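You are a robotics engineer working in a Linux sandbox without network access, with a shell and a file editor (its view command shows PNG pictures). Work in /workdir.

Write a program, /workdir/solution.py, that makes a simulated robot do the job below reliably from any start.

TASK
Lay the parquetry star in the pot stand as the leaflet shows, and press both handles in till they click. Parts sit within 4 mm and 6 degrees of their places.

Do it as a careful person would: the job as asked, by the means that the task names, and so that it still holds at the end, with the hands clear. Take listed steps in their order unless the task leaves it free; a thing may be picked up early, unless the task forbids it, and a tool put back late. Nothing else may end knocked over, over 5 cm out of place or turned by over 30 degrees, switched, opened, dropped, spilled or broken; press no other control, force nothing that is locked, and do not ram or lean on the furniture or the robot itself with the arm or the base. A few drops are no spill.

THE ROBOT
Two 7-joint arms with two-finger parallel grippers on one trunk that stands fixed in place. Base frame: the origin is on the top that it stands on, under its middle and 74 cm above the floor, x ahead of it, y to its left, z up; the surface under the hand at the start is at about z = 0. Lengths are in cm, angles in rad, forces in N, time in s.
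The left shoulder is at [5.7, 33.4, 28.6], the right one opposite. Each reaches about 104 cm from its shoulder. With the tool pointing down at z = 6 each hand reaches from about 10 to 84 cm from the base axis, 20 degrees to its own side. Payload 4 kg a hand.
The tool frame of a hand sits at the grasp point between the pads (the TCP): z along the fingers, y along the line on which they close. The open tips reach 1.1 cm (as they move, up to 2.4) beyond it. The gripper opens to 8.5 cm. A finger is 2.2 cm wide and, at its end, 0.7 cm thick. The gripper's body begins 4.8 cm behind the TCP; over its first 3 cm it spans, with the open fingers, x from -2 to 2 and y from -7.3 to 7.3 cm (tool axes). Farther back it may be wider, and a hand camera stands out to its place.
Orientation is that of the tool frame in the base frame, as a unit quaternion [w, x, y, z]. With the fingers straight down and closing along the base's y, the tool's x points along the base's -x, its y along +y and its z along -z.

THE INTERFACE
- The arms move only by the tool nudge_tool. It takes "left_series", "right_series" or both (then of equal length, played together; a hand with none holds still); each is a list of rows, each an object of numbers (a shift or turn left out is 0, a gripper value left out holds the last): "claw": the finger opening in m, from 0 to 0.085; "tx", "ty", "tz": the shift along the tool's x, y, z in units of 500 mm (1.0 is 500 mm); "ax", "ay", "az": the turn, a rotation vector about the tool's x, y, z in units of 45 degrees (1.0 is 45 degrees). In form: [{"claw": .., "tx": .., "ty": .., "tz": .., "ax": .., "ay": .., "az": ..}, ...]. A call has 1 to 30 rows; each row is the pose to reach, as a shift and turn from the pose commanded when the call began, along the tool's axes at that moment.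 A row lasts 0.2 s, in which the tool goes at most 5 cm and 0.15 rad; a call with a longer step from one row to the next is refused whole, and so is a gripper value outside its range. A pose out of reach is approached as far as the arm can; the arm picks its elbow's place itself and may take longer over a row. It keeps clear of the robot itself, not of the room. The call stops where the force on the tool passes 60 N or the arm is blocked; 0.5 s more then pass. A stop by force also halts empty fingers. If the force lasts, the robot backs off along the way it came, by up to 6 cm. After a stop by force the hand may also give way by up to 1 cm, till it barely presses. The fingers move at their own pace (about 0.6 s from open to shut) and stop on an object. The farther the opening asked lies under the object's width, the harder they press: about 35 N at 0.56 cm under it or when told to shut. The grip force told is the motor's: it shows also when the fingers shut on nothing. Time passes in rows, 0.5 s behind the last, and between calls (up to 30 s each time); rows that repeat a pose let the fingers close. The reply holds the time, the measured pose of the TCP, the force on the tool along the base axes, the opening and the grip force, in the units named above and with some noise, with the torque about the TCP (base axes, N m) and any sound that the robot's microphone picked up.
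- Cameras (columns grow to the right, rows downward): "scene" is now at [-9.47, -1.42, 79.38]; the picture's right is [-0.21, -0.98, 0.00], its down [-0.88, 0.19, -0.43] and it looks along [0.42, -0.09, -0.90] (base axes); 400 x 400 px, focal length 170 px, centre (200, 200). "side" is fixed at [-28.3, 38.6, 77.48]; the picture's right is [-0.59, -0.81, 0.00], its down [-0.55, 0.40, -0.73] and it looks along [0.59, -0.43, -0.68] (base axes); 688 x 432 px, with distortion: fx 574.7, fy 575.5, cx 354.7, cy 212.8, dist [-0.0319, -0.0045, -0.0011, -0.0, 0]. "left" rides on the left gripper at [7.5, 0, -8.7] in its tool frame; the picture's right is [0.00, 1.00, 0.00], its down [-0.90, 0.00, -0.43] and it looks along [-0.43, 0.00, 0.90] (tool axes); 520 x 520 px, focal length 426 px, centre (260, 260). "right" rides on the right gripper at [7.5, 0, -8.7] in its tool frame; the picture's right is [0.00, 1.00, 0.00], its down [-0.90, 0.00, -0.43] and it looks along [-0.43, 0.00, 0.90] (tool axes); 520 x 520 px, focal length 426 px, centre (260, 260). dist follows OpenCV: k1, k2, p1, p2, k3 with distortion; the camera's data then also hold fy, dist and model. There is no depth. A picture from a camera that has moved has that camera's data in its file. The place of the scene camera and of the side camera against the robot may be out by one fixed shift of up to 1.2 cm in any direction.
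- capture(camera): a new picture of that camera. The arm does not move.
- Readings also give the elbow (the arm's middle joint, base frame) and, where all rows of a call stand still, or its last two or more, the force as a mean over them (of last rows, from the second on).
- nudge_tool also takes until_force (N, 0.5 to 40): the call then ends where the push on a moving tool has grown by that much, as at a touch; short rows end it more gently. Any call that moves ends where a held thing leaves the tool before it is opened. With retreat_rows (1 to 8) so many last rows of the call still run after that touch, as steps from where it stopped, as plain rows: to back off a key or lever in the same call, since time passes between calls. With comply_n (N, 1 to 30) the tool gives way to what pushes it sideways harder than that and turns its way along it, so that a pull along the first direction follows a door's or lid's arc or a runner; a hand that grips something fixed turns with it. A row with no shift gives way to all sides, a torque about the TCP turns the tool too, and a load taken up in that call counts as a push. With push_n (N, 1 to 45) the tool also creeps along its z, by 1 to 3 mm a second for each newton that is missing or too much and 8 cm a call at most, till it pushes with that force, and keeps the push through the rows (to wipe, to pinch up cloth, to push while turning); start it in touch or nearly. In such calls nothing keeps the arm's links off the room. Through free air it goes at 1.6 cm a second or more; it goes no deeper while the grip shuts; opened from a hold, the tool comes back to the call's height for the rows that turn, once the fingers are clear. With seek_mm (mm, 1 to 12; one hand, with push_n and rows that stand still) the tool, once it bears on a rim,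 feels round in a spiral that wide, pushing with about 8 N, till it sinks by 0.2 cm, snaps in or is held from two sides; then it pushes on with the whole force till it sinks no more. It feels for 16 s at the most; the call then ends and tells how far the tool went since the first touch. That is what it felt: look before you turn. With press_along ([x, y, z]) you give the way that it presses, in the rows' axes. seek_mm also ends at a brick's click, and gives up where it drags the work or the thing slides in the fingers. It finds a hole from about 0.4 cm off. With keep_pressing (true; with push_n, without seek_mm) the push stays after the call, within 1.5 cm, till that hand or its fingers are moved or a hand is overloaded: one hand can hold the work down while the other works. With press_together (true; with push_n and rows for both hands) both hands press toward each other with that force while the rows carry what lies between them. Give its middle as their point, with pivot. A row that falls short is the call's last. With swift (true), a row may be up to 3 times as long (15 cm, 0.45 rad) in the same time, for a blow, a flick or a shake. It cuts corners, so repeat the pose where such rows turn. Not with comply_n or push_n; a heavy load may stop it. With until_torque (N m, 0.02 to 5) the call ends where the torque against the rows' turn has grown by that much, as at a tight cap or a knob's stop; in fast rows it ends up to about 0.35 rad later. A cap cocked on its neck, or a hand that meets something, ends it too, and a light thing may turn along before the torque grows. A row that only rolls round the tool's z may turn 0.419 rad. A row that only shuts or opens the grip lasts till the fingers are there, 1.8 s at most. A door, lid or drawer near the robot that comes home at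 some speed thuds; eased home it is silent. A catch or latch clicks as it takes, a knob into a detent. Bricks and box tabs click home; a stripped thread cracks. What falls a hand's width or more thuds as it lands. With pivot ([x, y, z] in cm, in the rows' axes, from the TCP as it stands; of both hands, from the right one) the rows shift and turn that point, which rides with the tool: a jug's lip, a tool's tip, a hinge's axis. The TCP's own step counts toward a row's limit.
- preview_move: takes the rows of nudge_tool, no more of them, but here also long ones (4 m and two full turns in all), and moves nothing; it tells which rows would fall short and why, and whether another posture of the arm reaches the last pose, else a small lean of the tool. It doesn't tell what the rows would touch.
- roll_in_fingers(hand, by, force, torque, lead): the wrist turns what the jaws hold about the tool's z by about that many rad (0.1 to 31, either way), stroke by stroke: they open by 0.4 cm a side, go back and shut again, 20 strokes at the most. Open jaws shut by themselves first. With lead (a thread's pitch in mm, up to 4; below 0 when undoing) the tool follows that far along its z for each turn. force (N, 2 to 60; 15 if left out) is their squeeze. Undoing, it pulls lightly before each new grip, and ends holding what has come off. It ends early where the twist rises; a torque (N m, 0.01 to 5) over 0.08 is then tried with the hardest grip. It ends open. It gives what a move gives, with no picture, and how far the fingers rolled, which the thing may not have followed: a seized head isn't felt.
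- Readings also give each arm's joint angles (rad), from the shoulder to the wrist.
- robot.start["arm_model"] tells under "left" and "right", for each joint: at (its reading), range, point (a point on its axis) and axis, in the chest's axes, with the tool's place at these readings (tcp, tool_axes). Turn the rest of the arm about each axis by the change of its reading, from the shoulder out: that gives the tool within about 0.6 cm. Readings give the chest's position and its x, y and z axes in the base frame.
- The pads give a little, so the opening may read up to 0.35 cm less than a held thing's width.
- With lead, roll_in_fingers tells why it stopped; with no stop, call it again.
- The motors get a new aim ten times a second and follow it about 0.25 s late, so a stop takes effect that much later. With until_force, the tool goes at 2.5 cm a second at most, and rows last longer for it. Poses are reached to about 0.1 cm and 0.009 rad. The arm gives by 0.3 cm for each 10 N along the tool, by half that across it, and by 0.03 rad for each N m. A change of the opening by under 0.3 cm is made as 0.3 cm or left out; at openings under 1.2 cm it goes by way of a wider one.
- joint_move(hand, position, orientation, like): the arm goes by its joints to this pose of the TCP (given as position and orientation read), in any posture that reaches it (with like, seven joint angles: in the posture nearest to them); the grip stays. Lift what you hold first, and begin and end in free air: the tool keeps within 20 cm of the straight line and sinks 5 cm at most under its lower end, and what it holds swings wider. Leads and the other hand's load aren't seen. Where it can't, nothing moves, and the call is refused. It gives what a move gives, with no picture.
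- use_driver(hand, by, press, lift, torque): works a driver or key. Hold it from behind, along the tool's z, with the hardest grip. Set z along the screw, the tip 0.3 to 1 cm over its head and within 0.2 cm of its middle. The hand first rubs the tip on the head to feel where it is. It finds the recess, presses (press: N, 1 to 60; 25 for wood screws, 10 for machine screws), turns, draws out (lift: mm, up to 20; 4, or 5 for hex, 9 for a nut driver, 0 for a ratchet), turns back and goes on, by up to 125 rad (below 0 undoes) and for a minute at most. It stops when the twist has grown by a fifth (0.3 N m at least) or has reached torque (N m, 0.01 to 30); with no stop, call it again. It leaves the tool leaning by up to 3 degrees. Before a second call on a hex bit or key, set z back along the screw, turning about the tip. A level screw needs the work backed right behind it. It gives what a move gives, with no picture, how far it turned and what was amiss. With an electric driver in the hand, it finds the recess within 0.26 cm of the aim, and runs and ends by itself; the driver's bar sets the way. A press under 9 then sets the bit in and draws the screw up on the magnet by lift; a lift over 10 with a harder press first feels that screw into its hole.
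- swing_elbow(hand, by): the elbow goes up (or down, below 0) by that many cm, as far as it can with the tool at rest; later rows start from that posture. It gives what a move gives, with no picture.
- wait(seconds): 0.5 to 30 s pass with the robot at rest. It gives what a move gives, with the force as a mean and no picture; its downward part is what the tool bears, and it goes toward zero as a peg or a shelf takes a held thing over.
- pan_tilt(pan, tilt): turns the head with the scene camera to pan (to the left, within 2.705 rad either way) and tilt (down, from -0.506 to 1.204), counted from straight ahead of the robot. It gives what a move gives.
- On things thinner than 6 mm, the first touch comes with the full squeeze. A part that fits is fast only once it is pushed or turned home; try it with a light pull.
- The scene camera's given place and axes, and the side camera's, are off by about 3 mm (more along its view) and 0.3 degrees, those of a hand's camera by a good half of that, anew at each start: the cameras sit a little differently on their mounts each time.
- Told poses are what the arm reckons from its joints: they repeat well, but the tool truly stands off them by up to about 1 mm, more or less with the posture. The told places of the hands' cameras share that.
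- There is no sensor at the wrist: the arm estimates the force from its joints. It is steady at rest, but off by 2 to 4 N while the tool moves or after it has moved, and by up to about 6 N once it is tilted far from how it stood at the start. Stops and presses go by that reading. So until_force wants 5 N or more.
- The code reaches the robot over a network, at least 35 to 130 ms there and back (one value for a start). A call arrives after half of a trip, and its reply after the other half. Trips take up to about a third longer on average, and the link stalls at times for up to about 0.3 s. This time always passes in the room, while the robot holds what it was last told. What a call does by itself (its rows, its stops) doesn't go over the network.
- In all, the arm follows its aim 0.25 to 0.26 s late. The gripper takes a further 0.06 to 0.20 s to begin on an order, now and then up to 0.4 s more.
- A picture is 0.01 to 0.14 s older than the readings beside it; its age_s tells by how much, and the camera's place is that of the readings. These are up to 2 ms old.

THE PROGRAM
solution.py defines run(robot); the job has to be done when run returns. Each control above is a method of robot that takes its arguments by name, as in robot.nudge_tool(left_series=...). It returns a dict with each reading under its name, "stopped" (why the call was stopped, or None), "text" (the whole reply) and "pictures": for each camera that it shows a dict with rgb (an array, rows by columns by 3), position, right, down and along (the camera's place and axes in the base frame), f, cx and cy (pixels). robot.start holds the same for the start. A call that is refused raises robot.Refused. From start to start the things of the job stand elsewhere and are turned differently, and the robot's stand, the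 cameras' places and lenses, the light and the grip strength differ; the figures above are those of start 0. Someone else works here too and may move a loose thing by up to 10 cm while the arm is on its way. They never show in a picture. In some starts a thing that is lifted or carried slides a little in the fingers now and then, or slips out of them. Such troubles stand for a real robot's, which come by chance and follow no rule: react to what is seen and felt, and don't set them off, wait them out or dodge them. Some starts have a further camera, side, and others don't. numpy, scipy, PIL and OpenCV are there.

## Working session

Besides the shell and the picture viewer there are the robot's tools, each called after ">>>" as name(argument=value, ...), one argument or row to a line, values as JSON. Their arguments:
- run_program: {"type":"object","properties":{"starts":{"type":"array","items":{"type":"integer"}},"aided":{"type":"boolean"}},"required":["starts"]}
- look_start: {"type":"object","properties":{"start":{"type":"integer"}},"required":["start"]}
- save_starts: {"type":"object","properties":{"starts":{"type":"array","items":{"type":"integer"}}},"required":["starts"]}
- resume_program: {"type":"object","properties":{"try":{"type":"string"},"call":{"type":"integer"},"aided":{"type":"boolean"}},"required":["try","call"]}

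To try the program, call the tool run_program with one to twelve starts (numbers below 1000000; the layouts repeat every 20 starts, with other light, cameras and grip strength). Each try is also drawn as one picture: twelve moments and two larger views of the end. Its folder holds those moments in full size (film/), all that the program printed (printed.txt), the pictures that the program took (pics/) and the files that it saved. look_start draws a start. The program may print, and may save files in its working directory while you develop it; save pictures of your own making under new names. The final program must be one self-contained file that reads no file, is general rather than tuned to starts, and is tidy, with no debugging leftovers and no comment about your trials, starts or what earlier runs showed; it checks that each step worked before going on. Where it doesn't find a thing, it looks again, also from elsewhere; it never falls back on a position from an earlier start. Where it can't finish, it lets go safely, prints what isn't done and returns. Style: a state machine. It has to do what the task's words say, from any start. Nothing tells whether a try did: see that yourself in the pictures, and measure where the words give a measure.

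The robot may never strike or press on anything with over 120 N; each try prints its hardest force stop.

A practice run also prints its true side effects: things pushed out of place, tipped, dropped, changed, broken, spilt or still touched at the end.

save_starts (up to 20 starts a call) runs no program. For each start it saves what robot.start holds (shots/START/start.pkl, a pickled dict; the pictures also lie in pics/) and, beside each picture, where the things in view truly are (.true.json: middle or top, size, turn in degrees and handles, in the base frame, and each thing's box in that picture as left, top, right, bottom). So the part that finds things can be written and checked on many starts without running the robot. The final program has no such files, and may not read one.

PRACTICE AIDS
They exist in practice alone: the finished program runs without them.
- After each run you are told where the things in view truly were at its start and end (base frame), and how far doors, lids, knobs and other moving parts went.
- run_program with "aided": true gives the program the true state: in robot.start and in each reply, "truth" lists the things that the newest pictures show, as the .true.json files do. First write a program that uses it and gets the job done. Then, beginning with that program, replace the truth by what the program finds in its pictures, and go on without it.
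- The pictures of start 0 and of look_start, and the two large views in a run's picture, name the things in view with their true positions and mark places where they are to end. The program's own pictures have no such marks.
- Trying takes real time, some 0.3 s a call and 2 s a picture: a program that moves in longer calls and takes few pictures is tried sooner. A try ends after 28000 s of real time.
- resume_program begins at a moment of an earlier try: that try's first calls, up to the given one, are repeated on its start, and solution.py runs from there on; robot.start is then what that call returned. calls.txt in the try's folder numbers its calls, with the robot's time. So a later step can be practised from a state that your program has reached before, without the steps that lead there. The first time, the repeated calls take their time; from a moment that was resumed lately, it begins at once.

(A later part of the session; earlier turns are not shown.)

>>> run_program(
  starts=[700,701,702,703,704,705,706,707,708,709,710,726],
)

```text
start 700: the program ran to its end; ended at 1337 s after 891 calls; force stops 0; side effects: none; picture: runs/044_start700/film.png
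truly, at the start (base frame, cm): cream diamond middle [32.0, 19.3, 1.6], turned 24.0 degrees; black diamond middle [26.6, 11.5, 1.6], turned -18.0 degrees; cream diamond middle [23.2, -28.7, 1.6], turned -14.0 degrees; black diamond middle [32.0, -22.1, 1.6], turned 24.0 degrees; cream diamond middle [40.8, 11.5, 1.6], turned -8.0 degrees; black diamond middle [42.0, -31.0, 1.6], turned -164.0 degrees; red diamond middle [43.5, 28.6, 1.6], turned -171.0 degrees; red diamond middle [23.2, 21.4, 1.6], turned -170.0 degrees; red diamond middle [40.8, 18.7, 1.6], turned -8.0 degrees; red diamond middle [23.2, -21.5, 1.6], turned -14.0 degrees; red diamond middle [44.5, -22.9, 1.6], turned -121.0 degrees; red diamond middle [32.0, -29.3, 1.6], turned 24.0 degrees; bar handle middle [32.1, 31.8, 1.2], turned 111.0 degrees; bar handle middle [29.3, -47.8, 0.6], turned -20.0 degrees; pot stand middle [32.0, -5.0, 1.8], turned -90.0 degrees; parquetry project board middle [32.0, -5.0, 1.2], turned -90.0 degrees
truly, at the end (base frame, cm): cream diamond middle [28.9, -3.1, 2.6], turned -30.0 degrees; black diamond middle [32.0, -1.4, 2.6], turned -90.0 degrees; cream diamond middle [32.0, -8.6, 2.6], turned -90.0 degrees; black diamond middle [28.9, -6.8, 2.6], turned 30.0 degrees; cream diamond middle [35.1, -3.2, 2.6], turned 30.0 degrees; black diamond middle [35.1, -6.9, 2.6], turned 150.0 degrees; red diamond middle [38.3, -5.0, 2.6], turned 91.0 degrees; red diamond middle [28.9, 0.5, 2.6], turned -150.0 degrees; red diamond middle [35.2, 0.5, 2.6], turned -30.0 degrees; red diamond middle [25.7, -5.0, 2.6], turned -90.0 degrees; red diamond middle [35.1, -10.4, 2.6], turned -150.0 degrees; red diamond middle [28.8, -10.5, 2.6], turned 150.0 degrees; bar handle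 middle [32.0, 4.8, 3.8], turned -90.0 degrees; bar handle middle [32.0, -14.8, 3.8], turned 90.0 degrees
The star is laid and both handles have clicked.
1337s sim 1416s real {'retract': 1, 'survey': 1, 'approach': 21, 'pick': 19, 'lost': 6, 'search': 8, 'inspect': 9, 'lay': 10, 'feel': 16, 'shove': 1, 'withdraw': 1, 'slide': 4, 'refuse': 1, 'insert': 2, 'press': 2, 'put_aside': 1}

start 701: the program ran to its end; ended at 1112 s after 758 calls; force stops 0; side effects: none; picture: runs/044_start701/film.png
truly, at the start (base frame, cm): cream diamond middle [43.6, 35.2, 0.7], turned -73.0 degrees; black diamond middle [23.2, 11.5, 1.6], turned -14.0 degrees; cream diamond middle [23.2, -28.7, 1.6], turned -14.0 degrees; black diamond middle [32.0, -22.1, 1.6], turned 24.0 degrees; cream diamond middle [46.4, 8.6, 1.3], turned -88.0 degrees; black diamond middle [42.4, -31.5, 1.6], turned 94.0 degrees; red diamond middle [32.0, 12.1, 1.6], turned 24.0 degrees; red diamond middle [23.2, 18.7, 1.6], turned -14.0 degrees; red diamond middle [40.8, 18.7, 1.6], turned -8.0 degrees; red diamond middle [18.6, -7.6, 1.6], turned -94.0 degrees; red diamond middle [41.7, -21.6, 1.6], turned 126.0 degrees; red diamond middle [32.0, -29.3, 1.6], turned 24.0 degrees; bar handle middle [43.9, 24.7, 1.5], turned -70.0 degrees; bar handle middle [29.0, -42.1, 1.2], turned -138.0 degrees; parquetry leaflet middle [59.8, -7.5, 13.3], turned -91.0 degrees; pot stand middle [32.0, -5.0, 1.8], turned -90.0 degrees
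truly, at the end (base frame, cm): cream diamond middle [35.1, -3.2, 2.6], turned -150.0 degrees; black diamond middle [32.0, -1.4, 2.6], turned -90.0 degrees; cream diamond middle [32.1, -8.5, 2.6], turned -89.0 degrees; black diamond middle [35.2, -6.8, 2.6], turned -30.0 degrees; cream diamond middle [28.9, -3.2, 2.6], turned 150.0 degrees; black diamond middle [28.8, -6.8, 2.6], turned -150.0 degrees; red diamond middle [35.1, 0.4, 2.6], turned -30.0 degrees; red diamond middle [28.9, 0.4, 2.6], turned 30.0 degrees; red diamond middle [38.3, -5.0, 2.6], turned 90.0 degrees; red diamond middle [25.7, -5.0, 2.6], turned -90.0 degrees; red diamond middle [35.1, -10.5, 2.6], turned -150.0 degrees; red diamond middle [28.8, -10.4, 2.6], turned -30.0 degrees; bar handle middle [32.0, 4.8, 3.8], turned -90.0 degrees; bar handle middle [32.0, -14.8, 3.8], turned 90.0 degrees
The star is laid and both handles have clicked.
1112s sim 1206s real {'retract': 1, 'survey': 1, 'approach': 22, 'pick': 18, 'lay': 12, 'feel': 15, 'slide': 3, 'put_aside': 2, 'lost': 2, 'search': 3, 'inspect': 4, 'insert': 2, 'press': 2, 'refuse': 2}

start 702: the program ran to its end; ended at 1741 s after 1151 calls; force stops 0; side effects: none; picture: runs/044_start702/film.png
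truly, at the start (base frame, cm): cream diamond middle [27.0, 19.3, 1.6], turned 24.0 degrees; black diamond middle [16.0, 12.1, 1.6], turned 109.0 degrees; cream diamond middle [18.2, -28.7, 1.6], turned -14.0 degrees; black diamond middle [27.0, -22.1, 1.6], turned 24.0 degrees; cream diamond middle [39.2, 17.0, 1.6], turned 10.0 degrees; black diamond middle [35.8, -28.7, 1.6], turned -8.0 degrees; red diamond middle [46.1, 25.0, 0.7], turned -165.0 degrees; red diamond middle [16.1, 21.4, 1.6], turned -93.0 degrees; red diamond middle [31.7, 32.7, 1.1], turned 112.0 degrees; red diamond middle [18.2, -21.5, 1.6], turned -14.0 degrees; red diamond middle [35.8, -21.5, 1.6], turned -8.0 degrees; red diamond middle [27.0, -29.3, 1.6], turned 24.0 degrees; bar handle middle [34.6, 25.4, 1.5], turned 82.0 degrees; bar handle middle [26.8, -41.2, 1.3], turned -65.0 degrees; parquetry leaflet middle [55.2, -9.1, 13.3], turned -87.0 degrees; pot stand middle [27.0, -5.0, 1.8], turned -90.0 degrees
truly, at the end (base frame, cm): cream diamond middle [23.8, -3.3, 2.6], turned -30.0 degrees; black diamond middle [27.1, -1.4, 2.6], turned 90.0 degrees; cream diamond middle [27.1, -8.8, 2.6], turned -90.0 degrees; black diamond middle [30.2, -6.9, 2.6], turned -30.0 degrees; cream diamond middle [30.2, -3.2, 2.6], turned 30.0 degrees; black diamond middle [24.0, -6.9, 2.6], turned 30.0 degrees; red diamond middle [30.2, 0.4, 2.6], turned 150.0 degrees; red diamond middle [23.9, 0.5, 2.6], turned -150.0 degrees; red diamond middle [33.3, -5.1, 2.6], turned 90.0 degrees; red diamond middle [20.7, -5.0, 2.6], turned -90.0 degrees; red diamond middle [30.2, -10.5, 2.6], turned 30.0 degrees; red diamond middle [23.8, -10.4, 2.6], turned 150.0 degrees; bar handle middle [27.0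, 4.8, 3.8], turned -90.0 degrees; bar handle middle [27.0, -14.8, 3.8], turned 90.0 degrees
The star is laid and both handles have clicked.
1741s sim 1709s real {'retract': 1, 'survey': 1, 'approach': 26, 'pick': 25, 'lay': 12, 'feel': 19, 'lost': 4, 'search': 9, 'inspect': 8, 'nudge': 1, 'slide': 5, 'put_aside': 4, 'insert': 2, 'press': 2}

start 703: the program ran to its end; ended at 889 s after 650 calls; force stops 0; side effects: none; picture: runs/044_start703/film.png
truly, at the start (base frame, cm): cream diamond middle [32.0, 19.3, 1.6], turned 24.0 degrees; black diamond middle [23.2, 11.5, 1.6], turned -14.0 degrees; cream diamond middle [23.2, -28.7, 1.6], turned -14.0 degrees; black diamond middle [32.0, -22.1, 1.6], turned 24.0 degrees; cream diamond middle [40.8, 11.5, 1.6], turned -8.0 degrees; black diamond middle [40.8, -28.7, 1.6], turned -8.0 degrees; red diamond middle [32.0, 12.1, 1.6], turned 24.0 degrees; red diamond middle [23.2, 18.7, 1.6], turned -14.0 degrees; red diamond middle [40.8, 18.7, 1.6], turned -8.0 degrees; red diamond middle [23.2, -21.5, 1.6], turned -14.0 degrees; red diamond middle [41.5, -21.0, 1.6], turned -153.0 degrees; red diamond middle [32.0, -29.3, 1.6], turned 24.0 degrees; bar handle middle [40.9, 29.2, 1.5], turned -129.0 degrees; bar handle middle [30.6, -45.2, 0.6], turned 169.0 degrees; parquetry leaflet middle [59.4, -12.7, 13.3], turned -90.0 degrees; pot stand middle [32.0, -5.0, 1.8], turned -90.0 degrees
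truly, at the end (base frame, cm): cream diamond middle [28.9, -3.1, 2.6], turned -30.0 degrees; black diamond middle [32.0, -1.4, 2.6], turned -90.0 degrees; cream diamond middle [32.0, -8.5, 2.6], turned -90.0 degrees; black diamond middle [28.8, -6.8, 2.6], turned 31.0 degrees; cream diamond middle [35.2, -3.2, 2.6], turned 30.0 degrees; black diamond middle [35.2, -6.7, 2.6], turned -30.0 degrees; red diamond middle [35.2, 0.4, 2.6], turned -31.0 degrees; red diamond middle [29.0, 0.4, 2.6], turned 30.0 degrees; red diamond middle [38.4, -5.0, 2.6], turned 90.0 degrees; red diamond middle [29.0, -10.4, 2.6], turned -29.0 degrees; red diamond middle [25.8, -4.9, 2.6], turned 91.0 degrees; red diamond middle [35.1, -10.4, 2.6], turned 30.0 degrees; bar handle middle [32.0, 4.8, 3.8], turned -90.0 degrees; bar handle middle [32.0, -14.8, 3.8], turned 90.0 degrees
The star is laid and both handles have clicked.
889s sim 1038s real {'retract': 1, 'survey': 1, 'approach': 16, 'pick': 16, 'lay': 12, 'feel': 14, 'slide': 2, 'search': 1, 'inspect': 2, 'insert': 2, 'press': 2, 'put_aside': 1}

start 704: the program ran to its end; ended at 1107 s after 771 calls; force stops 0; side effects: none; picture: runs/044_start704/film.png
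truly, at the start (base frame, cm): cream diamond middle [32.0, 14.3, 1.6], turned 24.0 degrees; black diamond middle [23.2, 6.5, 1.6], turned -14.0 degrees; cream diamond middle [23.2, -33.7, 1.6], turned -14.0 degrees; black diamond middle [32.0, -27.1, 1.6], turned 24.0 degrees; cream diamond middle [40.8, 6.5, 1.6], turned -8.0 degrees; black diamond middle [45.8, -34.6, 1.5], turned 79.0 degrees; red diamond middle [32.0, 7.1, 1.6], turned 24.0 degrees; red diamond middle [23.2, 13.7, 1.6], turned -14.0 degrees; red diamond middle [43.3, 15.6, 1.6], turned 139.0 degrees; red diamond middle [23.2, -26.5, 1.6], turned -14.0 degrees; red diamond middle [40.8, -26.5, 1.6], turned -8.0 degrees; red diamond middle [32.4, -36.4, 1.6], turned 12.0 degrees; bar handle middle [33.5, 29.5, 0.6], turned 160.0 degrees; bar handle middle [31.9, -47.5, 1.1], turned -61.0 degrees; parquetry leaflet middle [61.6, -8.7, 13.3], turned -88.0 degrees; pot stand middle [32.0, -10.0, 1.8], turned -90.0 degrees
truly, at the end (base frame, cm): cream diamond middle [28.9, -8.2, 2.6], turned -30.0 degrees; black diamond middle [32.1, -6.4, 2.6], turned -90.0 degrees; cream diamond middle [32.0, -13.7, 2.6], turned -90.0 degrees; black diamond middle [29.0, -11.8, 2.6], turned 30.0 degrees; cream diamond middle [35.1, -8.3, 2.6], turned 30.0 degrees; black diamond middle [35.1, -11.9, 2.6], turned -30.0 degrees; red diamond middle [28.9, -4.6, 2.6], turned 30.0 degrees; red diamond middle [25.8, -10.0, 2.6], turned 90.0 degrees; red diamond middle [35.2, -4.7, 2.6], turned 150.0 degrees; red diamond middle [28.9, -15.4, 2.6], turned -30.0 degrees; red diamond middle [35.2, -15.5, 2.6], turned 30.0 degrees; red diamond middle [38.3, -10.1, 2.6], turned 91.0 degrees; bar handle middle [32.0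, -0.2, 3.8], turned -90.0 degrees; bar handle middle [32.0, -19.8, 3.8], turned 90.0 degrees
The star is laid and both handles have clicked.
1107s sim 1284s real {'retract': 1, 'survey': 1, 'approach': 20, 'pick': 16, 'lay': 11, 'feel': 17, 'slide': 3, 'lost': 1, 'search': 1, 'inspect': 4, 'nudge': 2, 'put_aside': 2, 'insert': 2, 'press': 2}

start 705: the program ran to its end; ended at 869 s after 649 calls; force stops 0; side effects: none; picture: runs/044_start705/film.png
truly, at the start (base frame, cm): cream diamond middle [33.1, 25.3, 1.6], turned 74.0 degrees; black diamond middle [23.2, 16.5, 1.6], turned -14.0 degrees; cream diamond middle [23.2, -23.7, 1.6], turned -14.0 degrees; black diamond middle [32.0, -17.1, 1.6], turned 24.0 degrees; cream diamond middle [37.9, 15.2, 1.6], turned -9.0 degrees; black diamond middle [42.2, -26.8, 1.6], turned -55.0 degrees; red diamond middle [33.4, 39.3, 0.7], turned 164.0 degrees; red diamond middle [23.5, 25.6, 1.6], turned -100.0 degrees; red diamond middle [40.5, 26.7, 1.6], turned 113.0 degrees; red diamond middle [23.2, -16.5, 1.6], turned -14.0 degrees; red diamond middle [42.8, -16.3, 1.6], turned 20.0 degrees; red diamond middle [32.0, -24.3, 1.6], turned 24.0 degrees; bar handle middle [50.5, 25.2, 0.6], turned 70.0 degrees; bar handle middle [38.5, -36.4, 1.2], turned -65.0 degrees; pot stand middle [32.0, 0.0, 1.8], turned -90.0 degrees; parquetry project board middle [32.0, 0.0, 1.2], turned -90.0 degrees
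truly, at the end (base frame, cm): cream diamond middle [28.8, 1.9, 2.6], turned -30.0 degrees; black diamond middle [32.0, 3.6, 2.6], turned 90.0 degrees; cream diamond middle [32.0, -3.6, 2.6], turned -90.0 degrees; black diamond middle [28.9, -1.8, 2.6], turned 30.0 degrees; cream diamond middle [35.0, 1.8, 2.6], turned 30.0 degrees; black diamond middle [35.1, -1.9, 2.6], turned -30.0 degrees; red diamond middle [38.3, -0.1, 2.6], turned 89.0 degrees; red diamond middle [28.9, 5.5, 2.6], turned -150.0 degrees; red diamond middle [35.1, 5.4, 2.6], turned 150.0 degrees; red diamond middle [28.9, -5.5, 2.6], turned -30.0 degrees; red diamond middle [35.1, -5.5, 2.6], turned 30.0 degrees; red diamond middle [25.7, 0.0, 2.6], turned 89.0 degrees; bar handle middle [32.0, 9.8, 3.8], turned -90.0 degrees; bar handle middle [31.9, -9.8, 3.8], turned -90.0 degrees
The star is laid and both handles have clicked.
869s sim 1007s real {'retract': 1, 'survey': 1, 'approach': 15, 'pick': 15, 'lay': 12, 'feel': 12, 'search': 1, 'inspect': 2, 'insert': 2, 'press': 2}

start 706: the program ran to its end; ended at 1066 s after 763 calls; force stops 0; side effects: none; picture: runs/044_start706/film.png
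truly, at the start (base frame, cm): cream diamond middle [31.4, 27.6, 0.7], turned -83.0 degrees; black diamond middle [18.2, 1.5, 1.6], turned -14.0 degrees; cream diamond middle [18.2, -38.7, 1.6], turned -14.0 degrees; black diamond middle [27.0, -32.1, 1.6], turned 24.0 degrees; cream diamond middle [38.3, 2.0, 1.6], turned 127.0 degrees; black diamond middle [35.8, -38.7, 1.6], turned -8.0 degrees; red diamond middle [27.0, 2.1, 1.6], turned 24.0 degrees; red diamond middle [18.2, 8.7, 1.6], turned -14.0 degrees; red diamond middle [38.3, 18.2, 1.6], turned 174.0 degrees; red diamond middle [18.2, -31.5, 1.6], turned -14.0 degrees; red diamond middle [35.8, -31.5, 1.6], turned -8.0 degrees; red diamond middle [27.0, -39.3, 1.6], turned 24.0 degrees; bar handle middle [45.0, 11.3, 0.6], turned -106.0 degrees; bar handle middle [29.7, -52.7, 0.9], turned -56.0 degrees; parquetry leaflet middle [54.5, -15.0, 13.3], turned -90.0 degrees; pot stand middle [27.0, -15.0, 1.8], turned -90.0 degrees
truly, at the end (base frame, cm): cream diamond middle [23.8, -13.3, 2.6], turned 150.0 degrees; black diamond middle [26.9, -11.3, 2.6], turned -90.0 degrees; cream diamond middle [27.0, -18.5, 2.6], turned -90.0 degrees; black diamond middle [23.8, -16.8, 2.6], turned 30.0 degrees; cream diamond middle [30.1, -13.2, 2.6], turned 30.0 degrees; black diamond middle [30.1, -16.8, 2.6], turned -30.0 degrees; red diamond middle [20.7, -15.0, 2.6], turned 90.0 degrees; red diamond middle [23.8, -9.5, 2.6], turned 30.0 degrees; red diamond middle [23.9, -20.5, 2.6], turned 150.0 degrees; red diamond middle [33.3, -15.0, 2.6], turned -90.0 degrees; red diamond middle [30.0, -20.4, 2.6], turned 30.0 degrees; red diamond middle [30.0, -9.6, 2.6], turned -30.0 degrees; bar handle middle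 [27.0, -24.8, 3.8], turned 90.0 degrees; bar handle middle [26.9, -5.2, 3.8], turned 90.0 degrees
The star is laid and both handles have clicked.
1066s sim 1256s real {'retract': 1, 'survey': 1, 'approach': 16, 'pick': 16, 'lay': 12, 'feel': 15, 'slide': 3, 'put_aside': 2, 'inspect': 3, 'insert': 2, 'press': 2}

start 707: the program ran to its end; ended at 1159 s after 819 calls; force stops 0; side effects: none; picture: runs/044_start707/film.png
truly, at the start (base frame, cm): cream diamond middle [31.7, 30.5, 0.7], turned -9.0 degrees; black diamond middle [23.2, 6.5, 1.6], turned -14.0 degrees; cream diamond middle [23.2, -33.7, 1.6], turned -14.0 degrees; black diamond middle [32.0, -27.1, 1.6], turned 24.0 degrees; cream diamond middle [46.1, 2.5, 1.3], turned 86.0 degrees; black diamond middle [40.8, -33.7, 1.6], turned -8.0 degrees; red diamond middle [33.7, 11.7, 1.6], turned -46.0 degrees; red diamond middle [23.2, 13.7, 1.6], turned -14.0 degrees; red diamond middle [42.7, 15.1, 1.6], turned -130.0 degrees; red diamond middle [23.2, -26.5, 1.6], turned -14.0 degrees; red diamond middle [43.5, -26.1, 1.6], turned 74.0 degrees; red diamond middle [32.0, -34.3, 1.6], turned 24.0 degrees; bar handle middle [40.5, 25.1, 1.2], turned 40.0 degrees; bar handle middle [39.3, -44.5, 1.7], turned -88.0 degrees; parquetry leaflet middle [61.6, -5.4, 13.3], turned -89.0 degrees; pot stand middle [32.0, -10.0, 1.8], turned -90.0 degrees
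truly, at the end (base frame, cm): cream diamond middle [29.0, -8.2, 2.6], turned -30.0 degrees; black diamond middle [32.0, -6.3, 2.6], turned -90.0 degrees; cream diamond middle [32.0, -13.8, 2.6], turned -90.0 degrees; black diamond middle [28.8, -11.9, 2.6], turned 30.0 degrees; cream diamond middle [35.1, -8.1, 2.6], turned 30.0 degrees; black diamond middle [35.0, -11.8, 2.6], turned -30.0 degrees; red diamond middle [35.1, -4.5, 2.6], turned -30.0 degrees; red diamond middle [25.6, -10.0, 2.6], turned 90.0 degrees; red diamond middle [28.9, -4.5, 2.6], turned -151.0 degrees; red diamond middle [28.8, -15.5, 2.6], turned -30.0 degrees; red diamond middle [38.3, -10.0, 2.6], turned 89.0 degrees; red diamond middle [35.2, -15.5, 2.6], turned 30.0 degrees; bar handle middle [32.0, -0.2, 3.8], turned 90.0 degrees; bar handle middle [32.0, -19.8, 3.8], turned 90.0 degrees
The star is laid and both handles have clicked.
1159s sim 1337s real {'retract': 1, 'survey': 1, 'approach': 19, 'pick': 17, 'lay': 12, 'feel': 16, 'search': 2, 'put_aside': 2, 'slide': 4, 'withdraw': 2, 'lost': 1, 'inspect': 4, 'insert': 3, 'press': 2}

start 708: the program ran to its end; ended at 1186 s after 810 calls; force stops 0; side effects: none; picture: runs/044_start708/film.png
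truly, at the start (base frame, cm): cream diamond middle [41.8, 18.7, 1.6], turned 171.0 degrees; black diamond middle [23.2, 11.5, 1.6], turned -14.0 degrees; cream diamond middle [23.2, -28.7, 1.6], turned -14.0 degrees; black diamond middle [32.0, -22.1, 1.6], turned 24.0 degrees; cream diamond middle [40.8, 11.5, 1.6], turned -8.0 degrees; black diamond middle [41.9, -31.5, 1.6], turned -92.0 degrees; red diamond middle [32.0, 12.1, 1.6], turned 24.0 degrees; red diamond middle [23.2, 18.7, 1.6], turned -14.0 degrees; red diamond middle [38.1, 38.5, 0.7], turned -67.0 degrees; red diamond middle [20.8, -21.6, 1.6], turned 165.0 degrees; red diamond middle [40.8, -21.5, 1.6], turned -8.0 degrees; red diamond middle [32.0, -29.3, 1.6], turned 24.0 degrees; bar handle middle [46.4, 26.1, 1.2], turned -19.0 degrees; bar handle middle [34.1, -41.3, 1.0], turned -91.0 degrees; parquetry leaflet middle [59.3, -12.0, 13.3], turned -96.0 degrees; pot stand middle [32.0, -5.0, 1.8], turned -90.0 degrees
truly, at the end (base frame, cm): cream diamond middle [29.0, -3.1, 2.6], turned 150.0 degrees; black diamond middle [32.0, -1.2, 2.6], turned -90.0 degrees; cream diamond middle [32.0, -8.7, 2.6], turned -90.0 degrees; black diamond middle [28.9, -6.9, 2.6], turned -150.0 degrees; cream diamond middle [35.1, -3.1, 2.6], turned 30.0 degrees; black diamond middle [35.0, -6.8, 2.6], turned -30.0 degrees; red diamond middle [28.8, 0.5, 2.6], turned 30.0 degrees; red diamond middle [35.2, 0.5, 2.6], turned -30.0 degrees; red diamond middle [38.1, -5.0, 2.6], turned 90.0 degrees; red diamond middle [28.8, -10.5, 2.6], turned 150.0 degrees; red diamond middle [35.1, -10.4, 2.6], turned 30.0 degrees; red diamond middle [25.7, -5.0, 2.6], turned 90.0 degrees; bar handle middle [32.0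, 4.8, 3.8], turned -90.0 degrees; bar handle middle [32.0, -14.8, 3.8], turned 90.0 degrees
The star is laid and both handles have clicked.
1186s sim 1337s real {'retract': 1, 'survey': 1, 'approach': 22, 'pick': 19, 'lay': 12, 'feel': 14, 'refuse': 2, 'lost': 3, 'search': 4, 'inspect': 6, 'slide': 2, 'insert': 2, 'press': 2}

start 709: the program ran to its end; ended at 1205 s after 783 calls; force stops 0; side effects: none; picture: runs/044_start709/film.png
truly, at the start (base frame, cm): cream diamond middle [40.8, 31.7, 1.6], turned 121.0 degrees; black diamond middle [24.7, 22.4, 1.6], turned 165.0 degrees; cream diamond middle [23.2, -18.7, 1.6], turned -14.0 degrees; black diamond middle [32.0, -12.1, 1.6], turned 24.0 degrees; cream diamond middle [44.3, 20.1, 1.6], turned -7.0 degrees; black diamond middle [40.8, -18.7, 1.6], turned -8.0 degrees; red diamond middle [35.5, 21.8, 1.6], turned -135.0 degrees; red diamond middle [18.9, 28.9, 1.6], turned 179.0 degrees; red diamond middle [41.9, 41.5, 1.3], turned 86.0 degrees; red diamond middle [23.2, -11.5, 1.6], turned -14.0 degrees; red diamond middle [40.8, -11.5, 1.6], turned -8.0 degrees; red diamond middle [32.0, -19.3, 1.6], turned 24.0 degrees; bar handle middle [32.1, 41.0, 1.1], turned 63.0 degrees; bar handle middle [28.3, -29.7, 1.6], turned -90.0 degrees; pot stand middle [32.0, 5.0, 1.8], turned -90.0 degrees; parquetry project board middle [32.0, 5.0, 1.2], turned -90.0 degrees
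truly, at the end (base frame, cm): cream diamond middle [29.0, 6.8, 2.6], turned 150.0 degrees; black diamond middle [32.1, 8.7, 2.6], turned -90.0 degrees; cream diamond middle [32.0, 1.4, 2.6], turned -90.0 degrees; black diamond middle [28.9, 3.2, 2.6], turned 30.0 degrees; cream diamond middle [35.1, 6.8, 2.6], turned 30.0 degrees; black diamond middle [35.2, 3.2, 2.6], turned -30.0 degrees; red diamond middle [35.2, 10.4, 2.6], turned 150.0 degrees; red diamond middle [38.3, 5.0, 2.6], turned -90.0 degrees; red diamond middle [28.8, 10.5, 2.6], turned 30.0 degrees; red diamond middle [28.9, -0.4, 2.6], turned -30.0 degrees; red diamond middle [35.2, -0.4, 2.6], turned 30.0 degrees; red diamond middle [25.7, 4.9, 2.6], turned 90.0 degrees; bar handle middle [32.0, 14.8, 3.8], turned -90.0 degrees; bar handle middle [32.0, -4.8, 3.8], turned 90.0 degrees
The star is laid and both handles have clicked.
1205s sim 1329s real {'retract': 1, 'survey': 1, 'approach': 20, 'pick': 20, 'lay': 11, 'feel': 13, 'lost': 5, 'search': 6, 'inspect': 4, 'slide': 1, 'put_aside': 2, 'insert': 2, 'press': 2}

start 710: the program ran to its end; ended at 960 s after 660 calls; force stops 0; side effects: none; picture: runs/044_start710/film.png
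truly, at the start (base frame, cm): cream diamond middle [32.0, 14.3, 1.6], turned 24.0 degrees; black diamond middle [23.2, 6.5, 1.6], turned -14.0 degrees; cream diamond middle [23.2, -33.7, 1.6], turned -14.0 degrees; black diamond middle [32.0, -27.1, 1.6], turned 24.0 degrees; cream diamond middle [40.8, 6.5, 1.6], turned -8.0 degrees; black diamond middle [40.8, -33.7, 1.6], turned -8.0 degrees; red diamond middle [32.0, 7.1, 1.6], turned 24.0 degrees; red diamond middle [18.0, 13.7, 1.4], turned -173.0 degrees; red diamond middle [40.8, 13.7, 1.6], turned -8.0 degrees; red diamond middle [23.2, -26.5, 1.6], turned -14.0 degrees; red diamond middle [40.8, -26.5, 1.6], turned -8.0 degrees; red diamond middle [32.0, -34.3, 1.6], turned 24.0 degrees; bar handle middle [36.7, 26.6, 1.1], turned 106.0 degrees; bar handle middle [33.9, -45.2, 1.3], turned -84.0 degrees; parquetry leaflet middle [61.2, -3.8, 13.3], turned -89.0 degrees; pot stand middle [32.0, -10.0, 1.8], turned -90.0 degrees
truly, at the end (base frame, cm): cream diamond middle [28.9, -8.1, 2.6], turned -30.0 degrees; black diamond middle [32.0, -6.3, 2.6], turned -90.0 degrees; cream diamond middle [32.0, -13.6, 2.6], turned -89.0 degrees; black diamond middle [28.9, -11.8, 2.6], turned 30.0 degrees; cream diamond middle [35.1, -8.2, 2.6], turned 31.0 degrees; black diamond middle [35.2, -11.8, 2.6], turned -29.0 degrees; red diamond middle [28.9, -4.5, 2.6], turned 30.0 degrees; red diamond middle [38.3, -9.9, 2.6], turned -89.0 degrees; red diamond middle [35.2, -4.5, 2.6], turned -30.0 degrees; red diamond middle [28.9, -15.4, 2.6], turned -28.0 degrees; red diamond middle [35.2, -15.4, 2.6], turned 30.0 degrees; red diamond middle [25.7, -10.0, 2.6], turned 89.0 degrees; bar handle middle [32.0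, -0.2, 3.8], turned -90.0 degrees; bar handle middle [32.0, -19.8, 3.8], turned 90.0 degrees
The star is laid and both handles have clicked.
960s sim 1098s real {'retract': 1, 'survey': 1, 'approach': 17, 'pick': 16, 'lay': 12, 'feel': 12, 'search': 2, 'refuse': 1, 'inspect': 2, 'insert': 2, 'press': 2}

start 726: the program ran to its end; ended at 485 s after 316 calls; force stops 3, the hardest at 63 N; side effects: none; picture: runs/044_start726/film.png
truly, at the start (base frame, cm): cream diamond middle [31.4, 27.6, 0.7], turned -83.0 degrees; black diamond middle [18.2, 1.5, 1.6], turned -14.0 degrees; cream diamond middle [18.2, -38.7, 1.6], turned -14.0 degrees; black diamond middle [27.0, -32.1, 1.6], turned 24.0 degrees; cream diamond middle [38.3, 2.0, 1.6], turned 127.0 degrees; black diamond middle [35.8, -38.7, 1.6], turned -8.0 degrees; red diamond middle [27.0, 2.1, 1.6], turned 24.0 degrees; red diamond middle [18.2, 8.7, 1.6], turned -14.0 degrees; red diamond middle [38.3, 18.2, 1.6], turned 174.0 degrees; red diamond middle [18.2, -31.5, 1.6], turned -14.0 degrees; red diamond middle [35.8, -31.5, 1.6], turned -8.0 degrees; red diamond middle [27.0, -39.3, 1.6], turned 24.0 degrees; bar handle middle [45.0, 11.3, 0.6], turned -106.0 degrees; bar handle middle [29.7, -52.7, 0.9], turned -56.0 degrees; parquetry leaflet middle [54.5, -15.0, 13.3], turned -90.0 degrees; pot stand middle [27.0, -15.0, 1.8], turned -90.0 degrees
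truly, at the end (base frame, cm): cream diamond middle [23.8, -13.2, 2.6], turned -30.0 degrees; black diamond middle [27.1, -11.4, 2.6], turned -91.0 degrees; cream diamond middle [27.1, -18.6, 2.6], turned -90.0 degrees; black diamond middle [23.9, -16.8, 2.6], turned 29.0 degrees; cream diamond middle [30.2, -13.2, 2.6], turned 30.0 degrees; black diamond middle [35.8, -38.6, 1.6], turned -7.0 degrees; red diamond middle [27.0, 2.1, 1.6], turned 24.0 degrees; red diamond middle [18.2, 8.7, 1.6], turned -14.0 degrees; red diamond middle [38.3, 18.2, 1.6], turned 174.0 degrees; red diamond middle [18.2, -31.5, 1.6], turned -14.0 degrees; red diamond middle [35.8, -31.5, 1.6], turned -8.0 degrees; red diamond middle [27.0, -39.3, 1.6], turned 24.0 degrees; bar handle middle [45.0, 11.3, 0.6], turned -106.0 degrees; bar handle middle [29.7, -52.7, 0.9], turned -56.0 degrees
Not done: 1 black not in place; 6 red not in place; 2 handle not in place
485s sim 630s real {'retract': 1, 'survey': 1, 'approach': 11, 'pick': 8, 'search': 3, 'lay': 5, 'feel': 5, 'refuse': 2}
```

```bash
cd /workdir && tail -42 runs/044_start726/log.txt | cut -c1-300 | uniq
```

```text
 188   310s align>lay  hold [ 0.09 -0.04 -0.08] [ 0.5  -1.78 -0.16] stand [ 27.06 -15.11   2.53] 0.2 cpu 0.1
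 189   316s lay>check  hold [ 0.08 -0.02 -0.07] [ 0.47 -1.8  -0.08] stand [ 27.06 -15.09   2.54] 0.1 cpu 0.1
 195   323s check>choose  off [0.02 0.1  0.15] -0.1 cpu 0.2
 201   323s choose>feel  cpu 0.0
 201   330s feel>choose  cpu 0.0
 206   330s choose>approach black [ 27.05 -32.11   2.21] left w3.55/4.7 cost 0.3 -> 5  cpu 1.7
 206   338s approach>pick  cpu 1.2
 212   347s pick>carry  cpu 0.0
 220   350s carry>align  cpu 0.0
 222   350s align>lay  hold [ 0.09 -0.01 -0.03] [-0.15  0.8  -0.65] stand [ 27.01 -14.98   2.53] 0.1 cpu 0.1
 223   359s lay>check  hold [ 0.04  0.05 -0.01] [-0.07  0.78 -0.37] stand [ 26.99 -14.97   2.55] 0.0 cpu 0.2
 231   365s check>choose  off [-0.15 -0.17  0.19] -0.4 cpu 0.2
 237   365s choose>feel  cpu 0.0
 237   374s feel>choose  cpu 0.0
 242   374s choose>approach black [18.19  1.49  2.2 ] left w3.55/4.7 cost 0.4 -> 3  cpu 1.1
 242   383s approach>pick  cpu 1.3
 248   390s pick>carry  cpu 0.0
 253   394s carry>align  cpu 0.0
 255   394s align>lay  hold [ 0.04 -0.05  0.11] [ 0.72 -3.22 -0.44] stand [ 27.09 -15.08   2.5 ] 0.1 cpu 0.1
 256   400s lay>check  hold [ 0.04 -0.07  0.1 ] [ 0.82 -3.51 -0.35] stand [ 27.08 -15.12   2.55] 0.1 cpu 0.2
 262   406s check>choose  off [-0.19 -0.13  0.2 ] -0.2 cpu 0.2
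 268   406s choose>feel  cpu 0.0
 268   414s feel>choose  cpu 0.0
 273   414s choose>approach black [ 35.6  -38.56   2.19] right w3.55/4.7 cost 0.8 -> 4  cpu 0.4
 273   436s approach>pick  cpu 2.4
 284   446s pick>search  cpu 0.0
    [289] short right [0.06 0.02 0.39] 0.009 q [-0.38  0.53 -0.22  2.31  0.32  0.34  0.28]
    [291] short right [-0.07  0.02 -0.37] 0.004 q [-0.43  0.42 -0.3   2.27  0.26  0.48  0.33]
 291   460s search>choose black [ 35.76 -38.66   2.29]  cpu 3.9
 301   460s choose>approach black [15.23 68.03  1.3 ] left w3.55/4.7 cost 1.6 -> 4  cpu 0.7
 301   472s approach>refuse  cpu 0.1
    [306] nudge_tool stopped=stopped in row 6 (left hand): the force on the tool passed its limit at 60 N (the readings are from after the stop); the commanded pose is now the measured one heard=None F=[0.9, -4.6, 1.4] [1.8, -0.4, -0.7]
 306   472s refuse>choose  cpu 0.0
 306   472s choose>approach black [11.04 68.01  1.3 ] left w3.55/4.7 cost 1.2 -> 4  cpu 0.8
 306   476s approach>refuse  cpu 0.1
    [307] short left [-0.08 -0.25  0.03] 0.039 q [-0.18 -0.03  1.02  1.97  0.07  1.2   0.68]
    [309] nudge_tool stopped=stopped in row 5 (left hand): the force on the tool passed its limit at 62 N (the readings are from after the stop); the commanded pose is now the measured one heard=None F=[2.3, -4.3, 2.8] [1.7, -0.5, 0.5]
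 309   476s refuse>choose  cpu 0.0
 309   476s choose>approach black [11.04 68.01  1.3 ] left w3.55/4.7 cost 3.1 -> 4  cpu 0.8
 309   480s approach>refuse  cpu 0.1
    [312] nudge_tool stopped=stopped in row 7 (left hand): the force on the tool passed its limit at 63 N (the readings are from after the stop); the commanded pose is now the measured one heard=None F=[1.1, -3.0, 1.5] [1.7, -0.7, 0.8]
    [315] short left [-0.25  0.1   0.01] 0.035 q [-0.06 -0.16  1.09  1.88  0.12  1.35  0.6 ]
```

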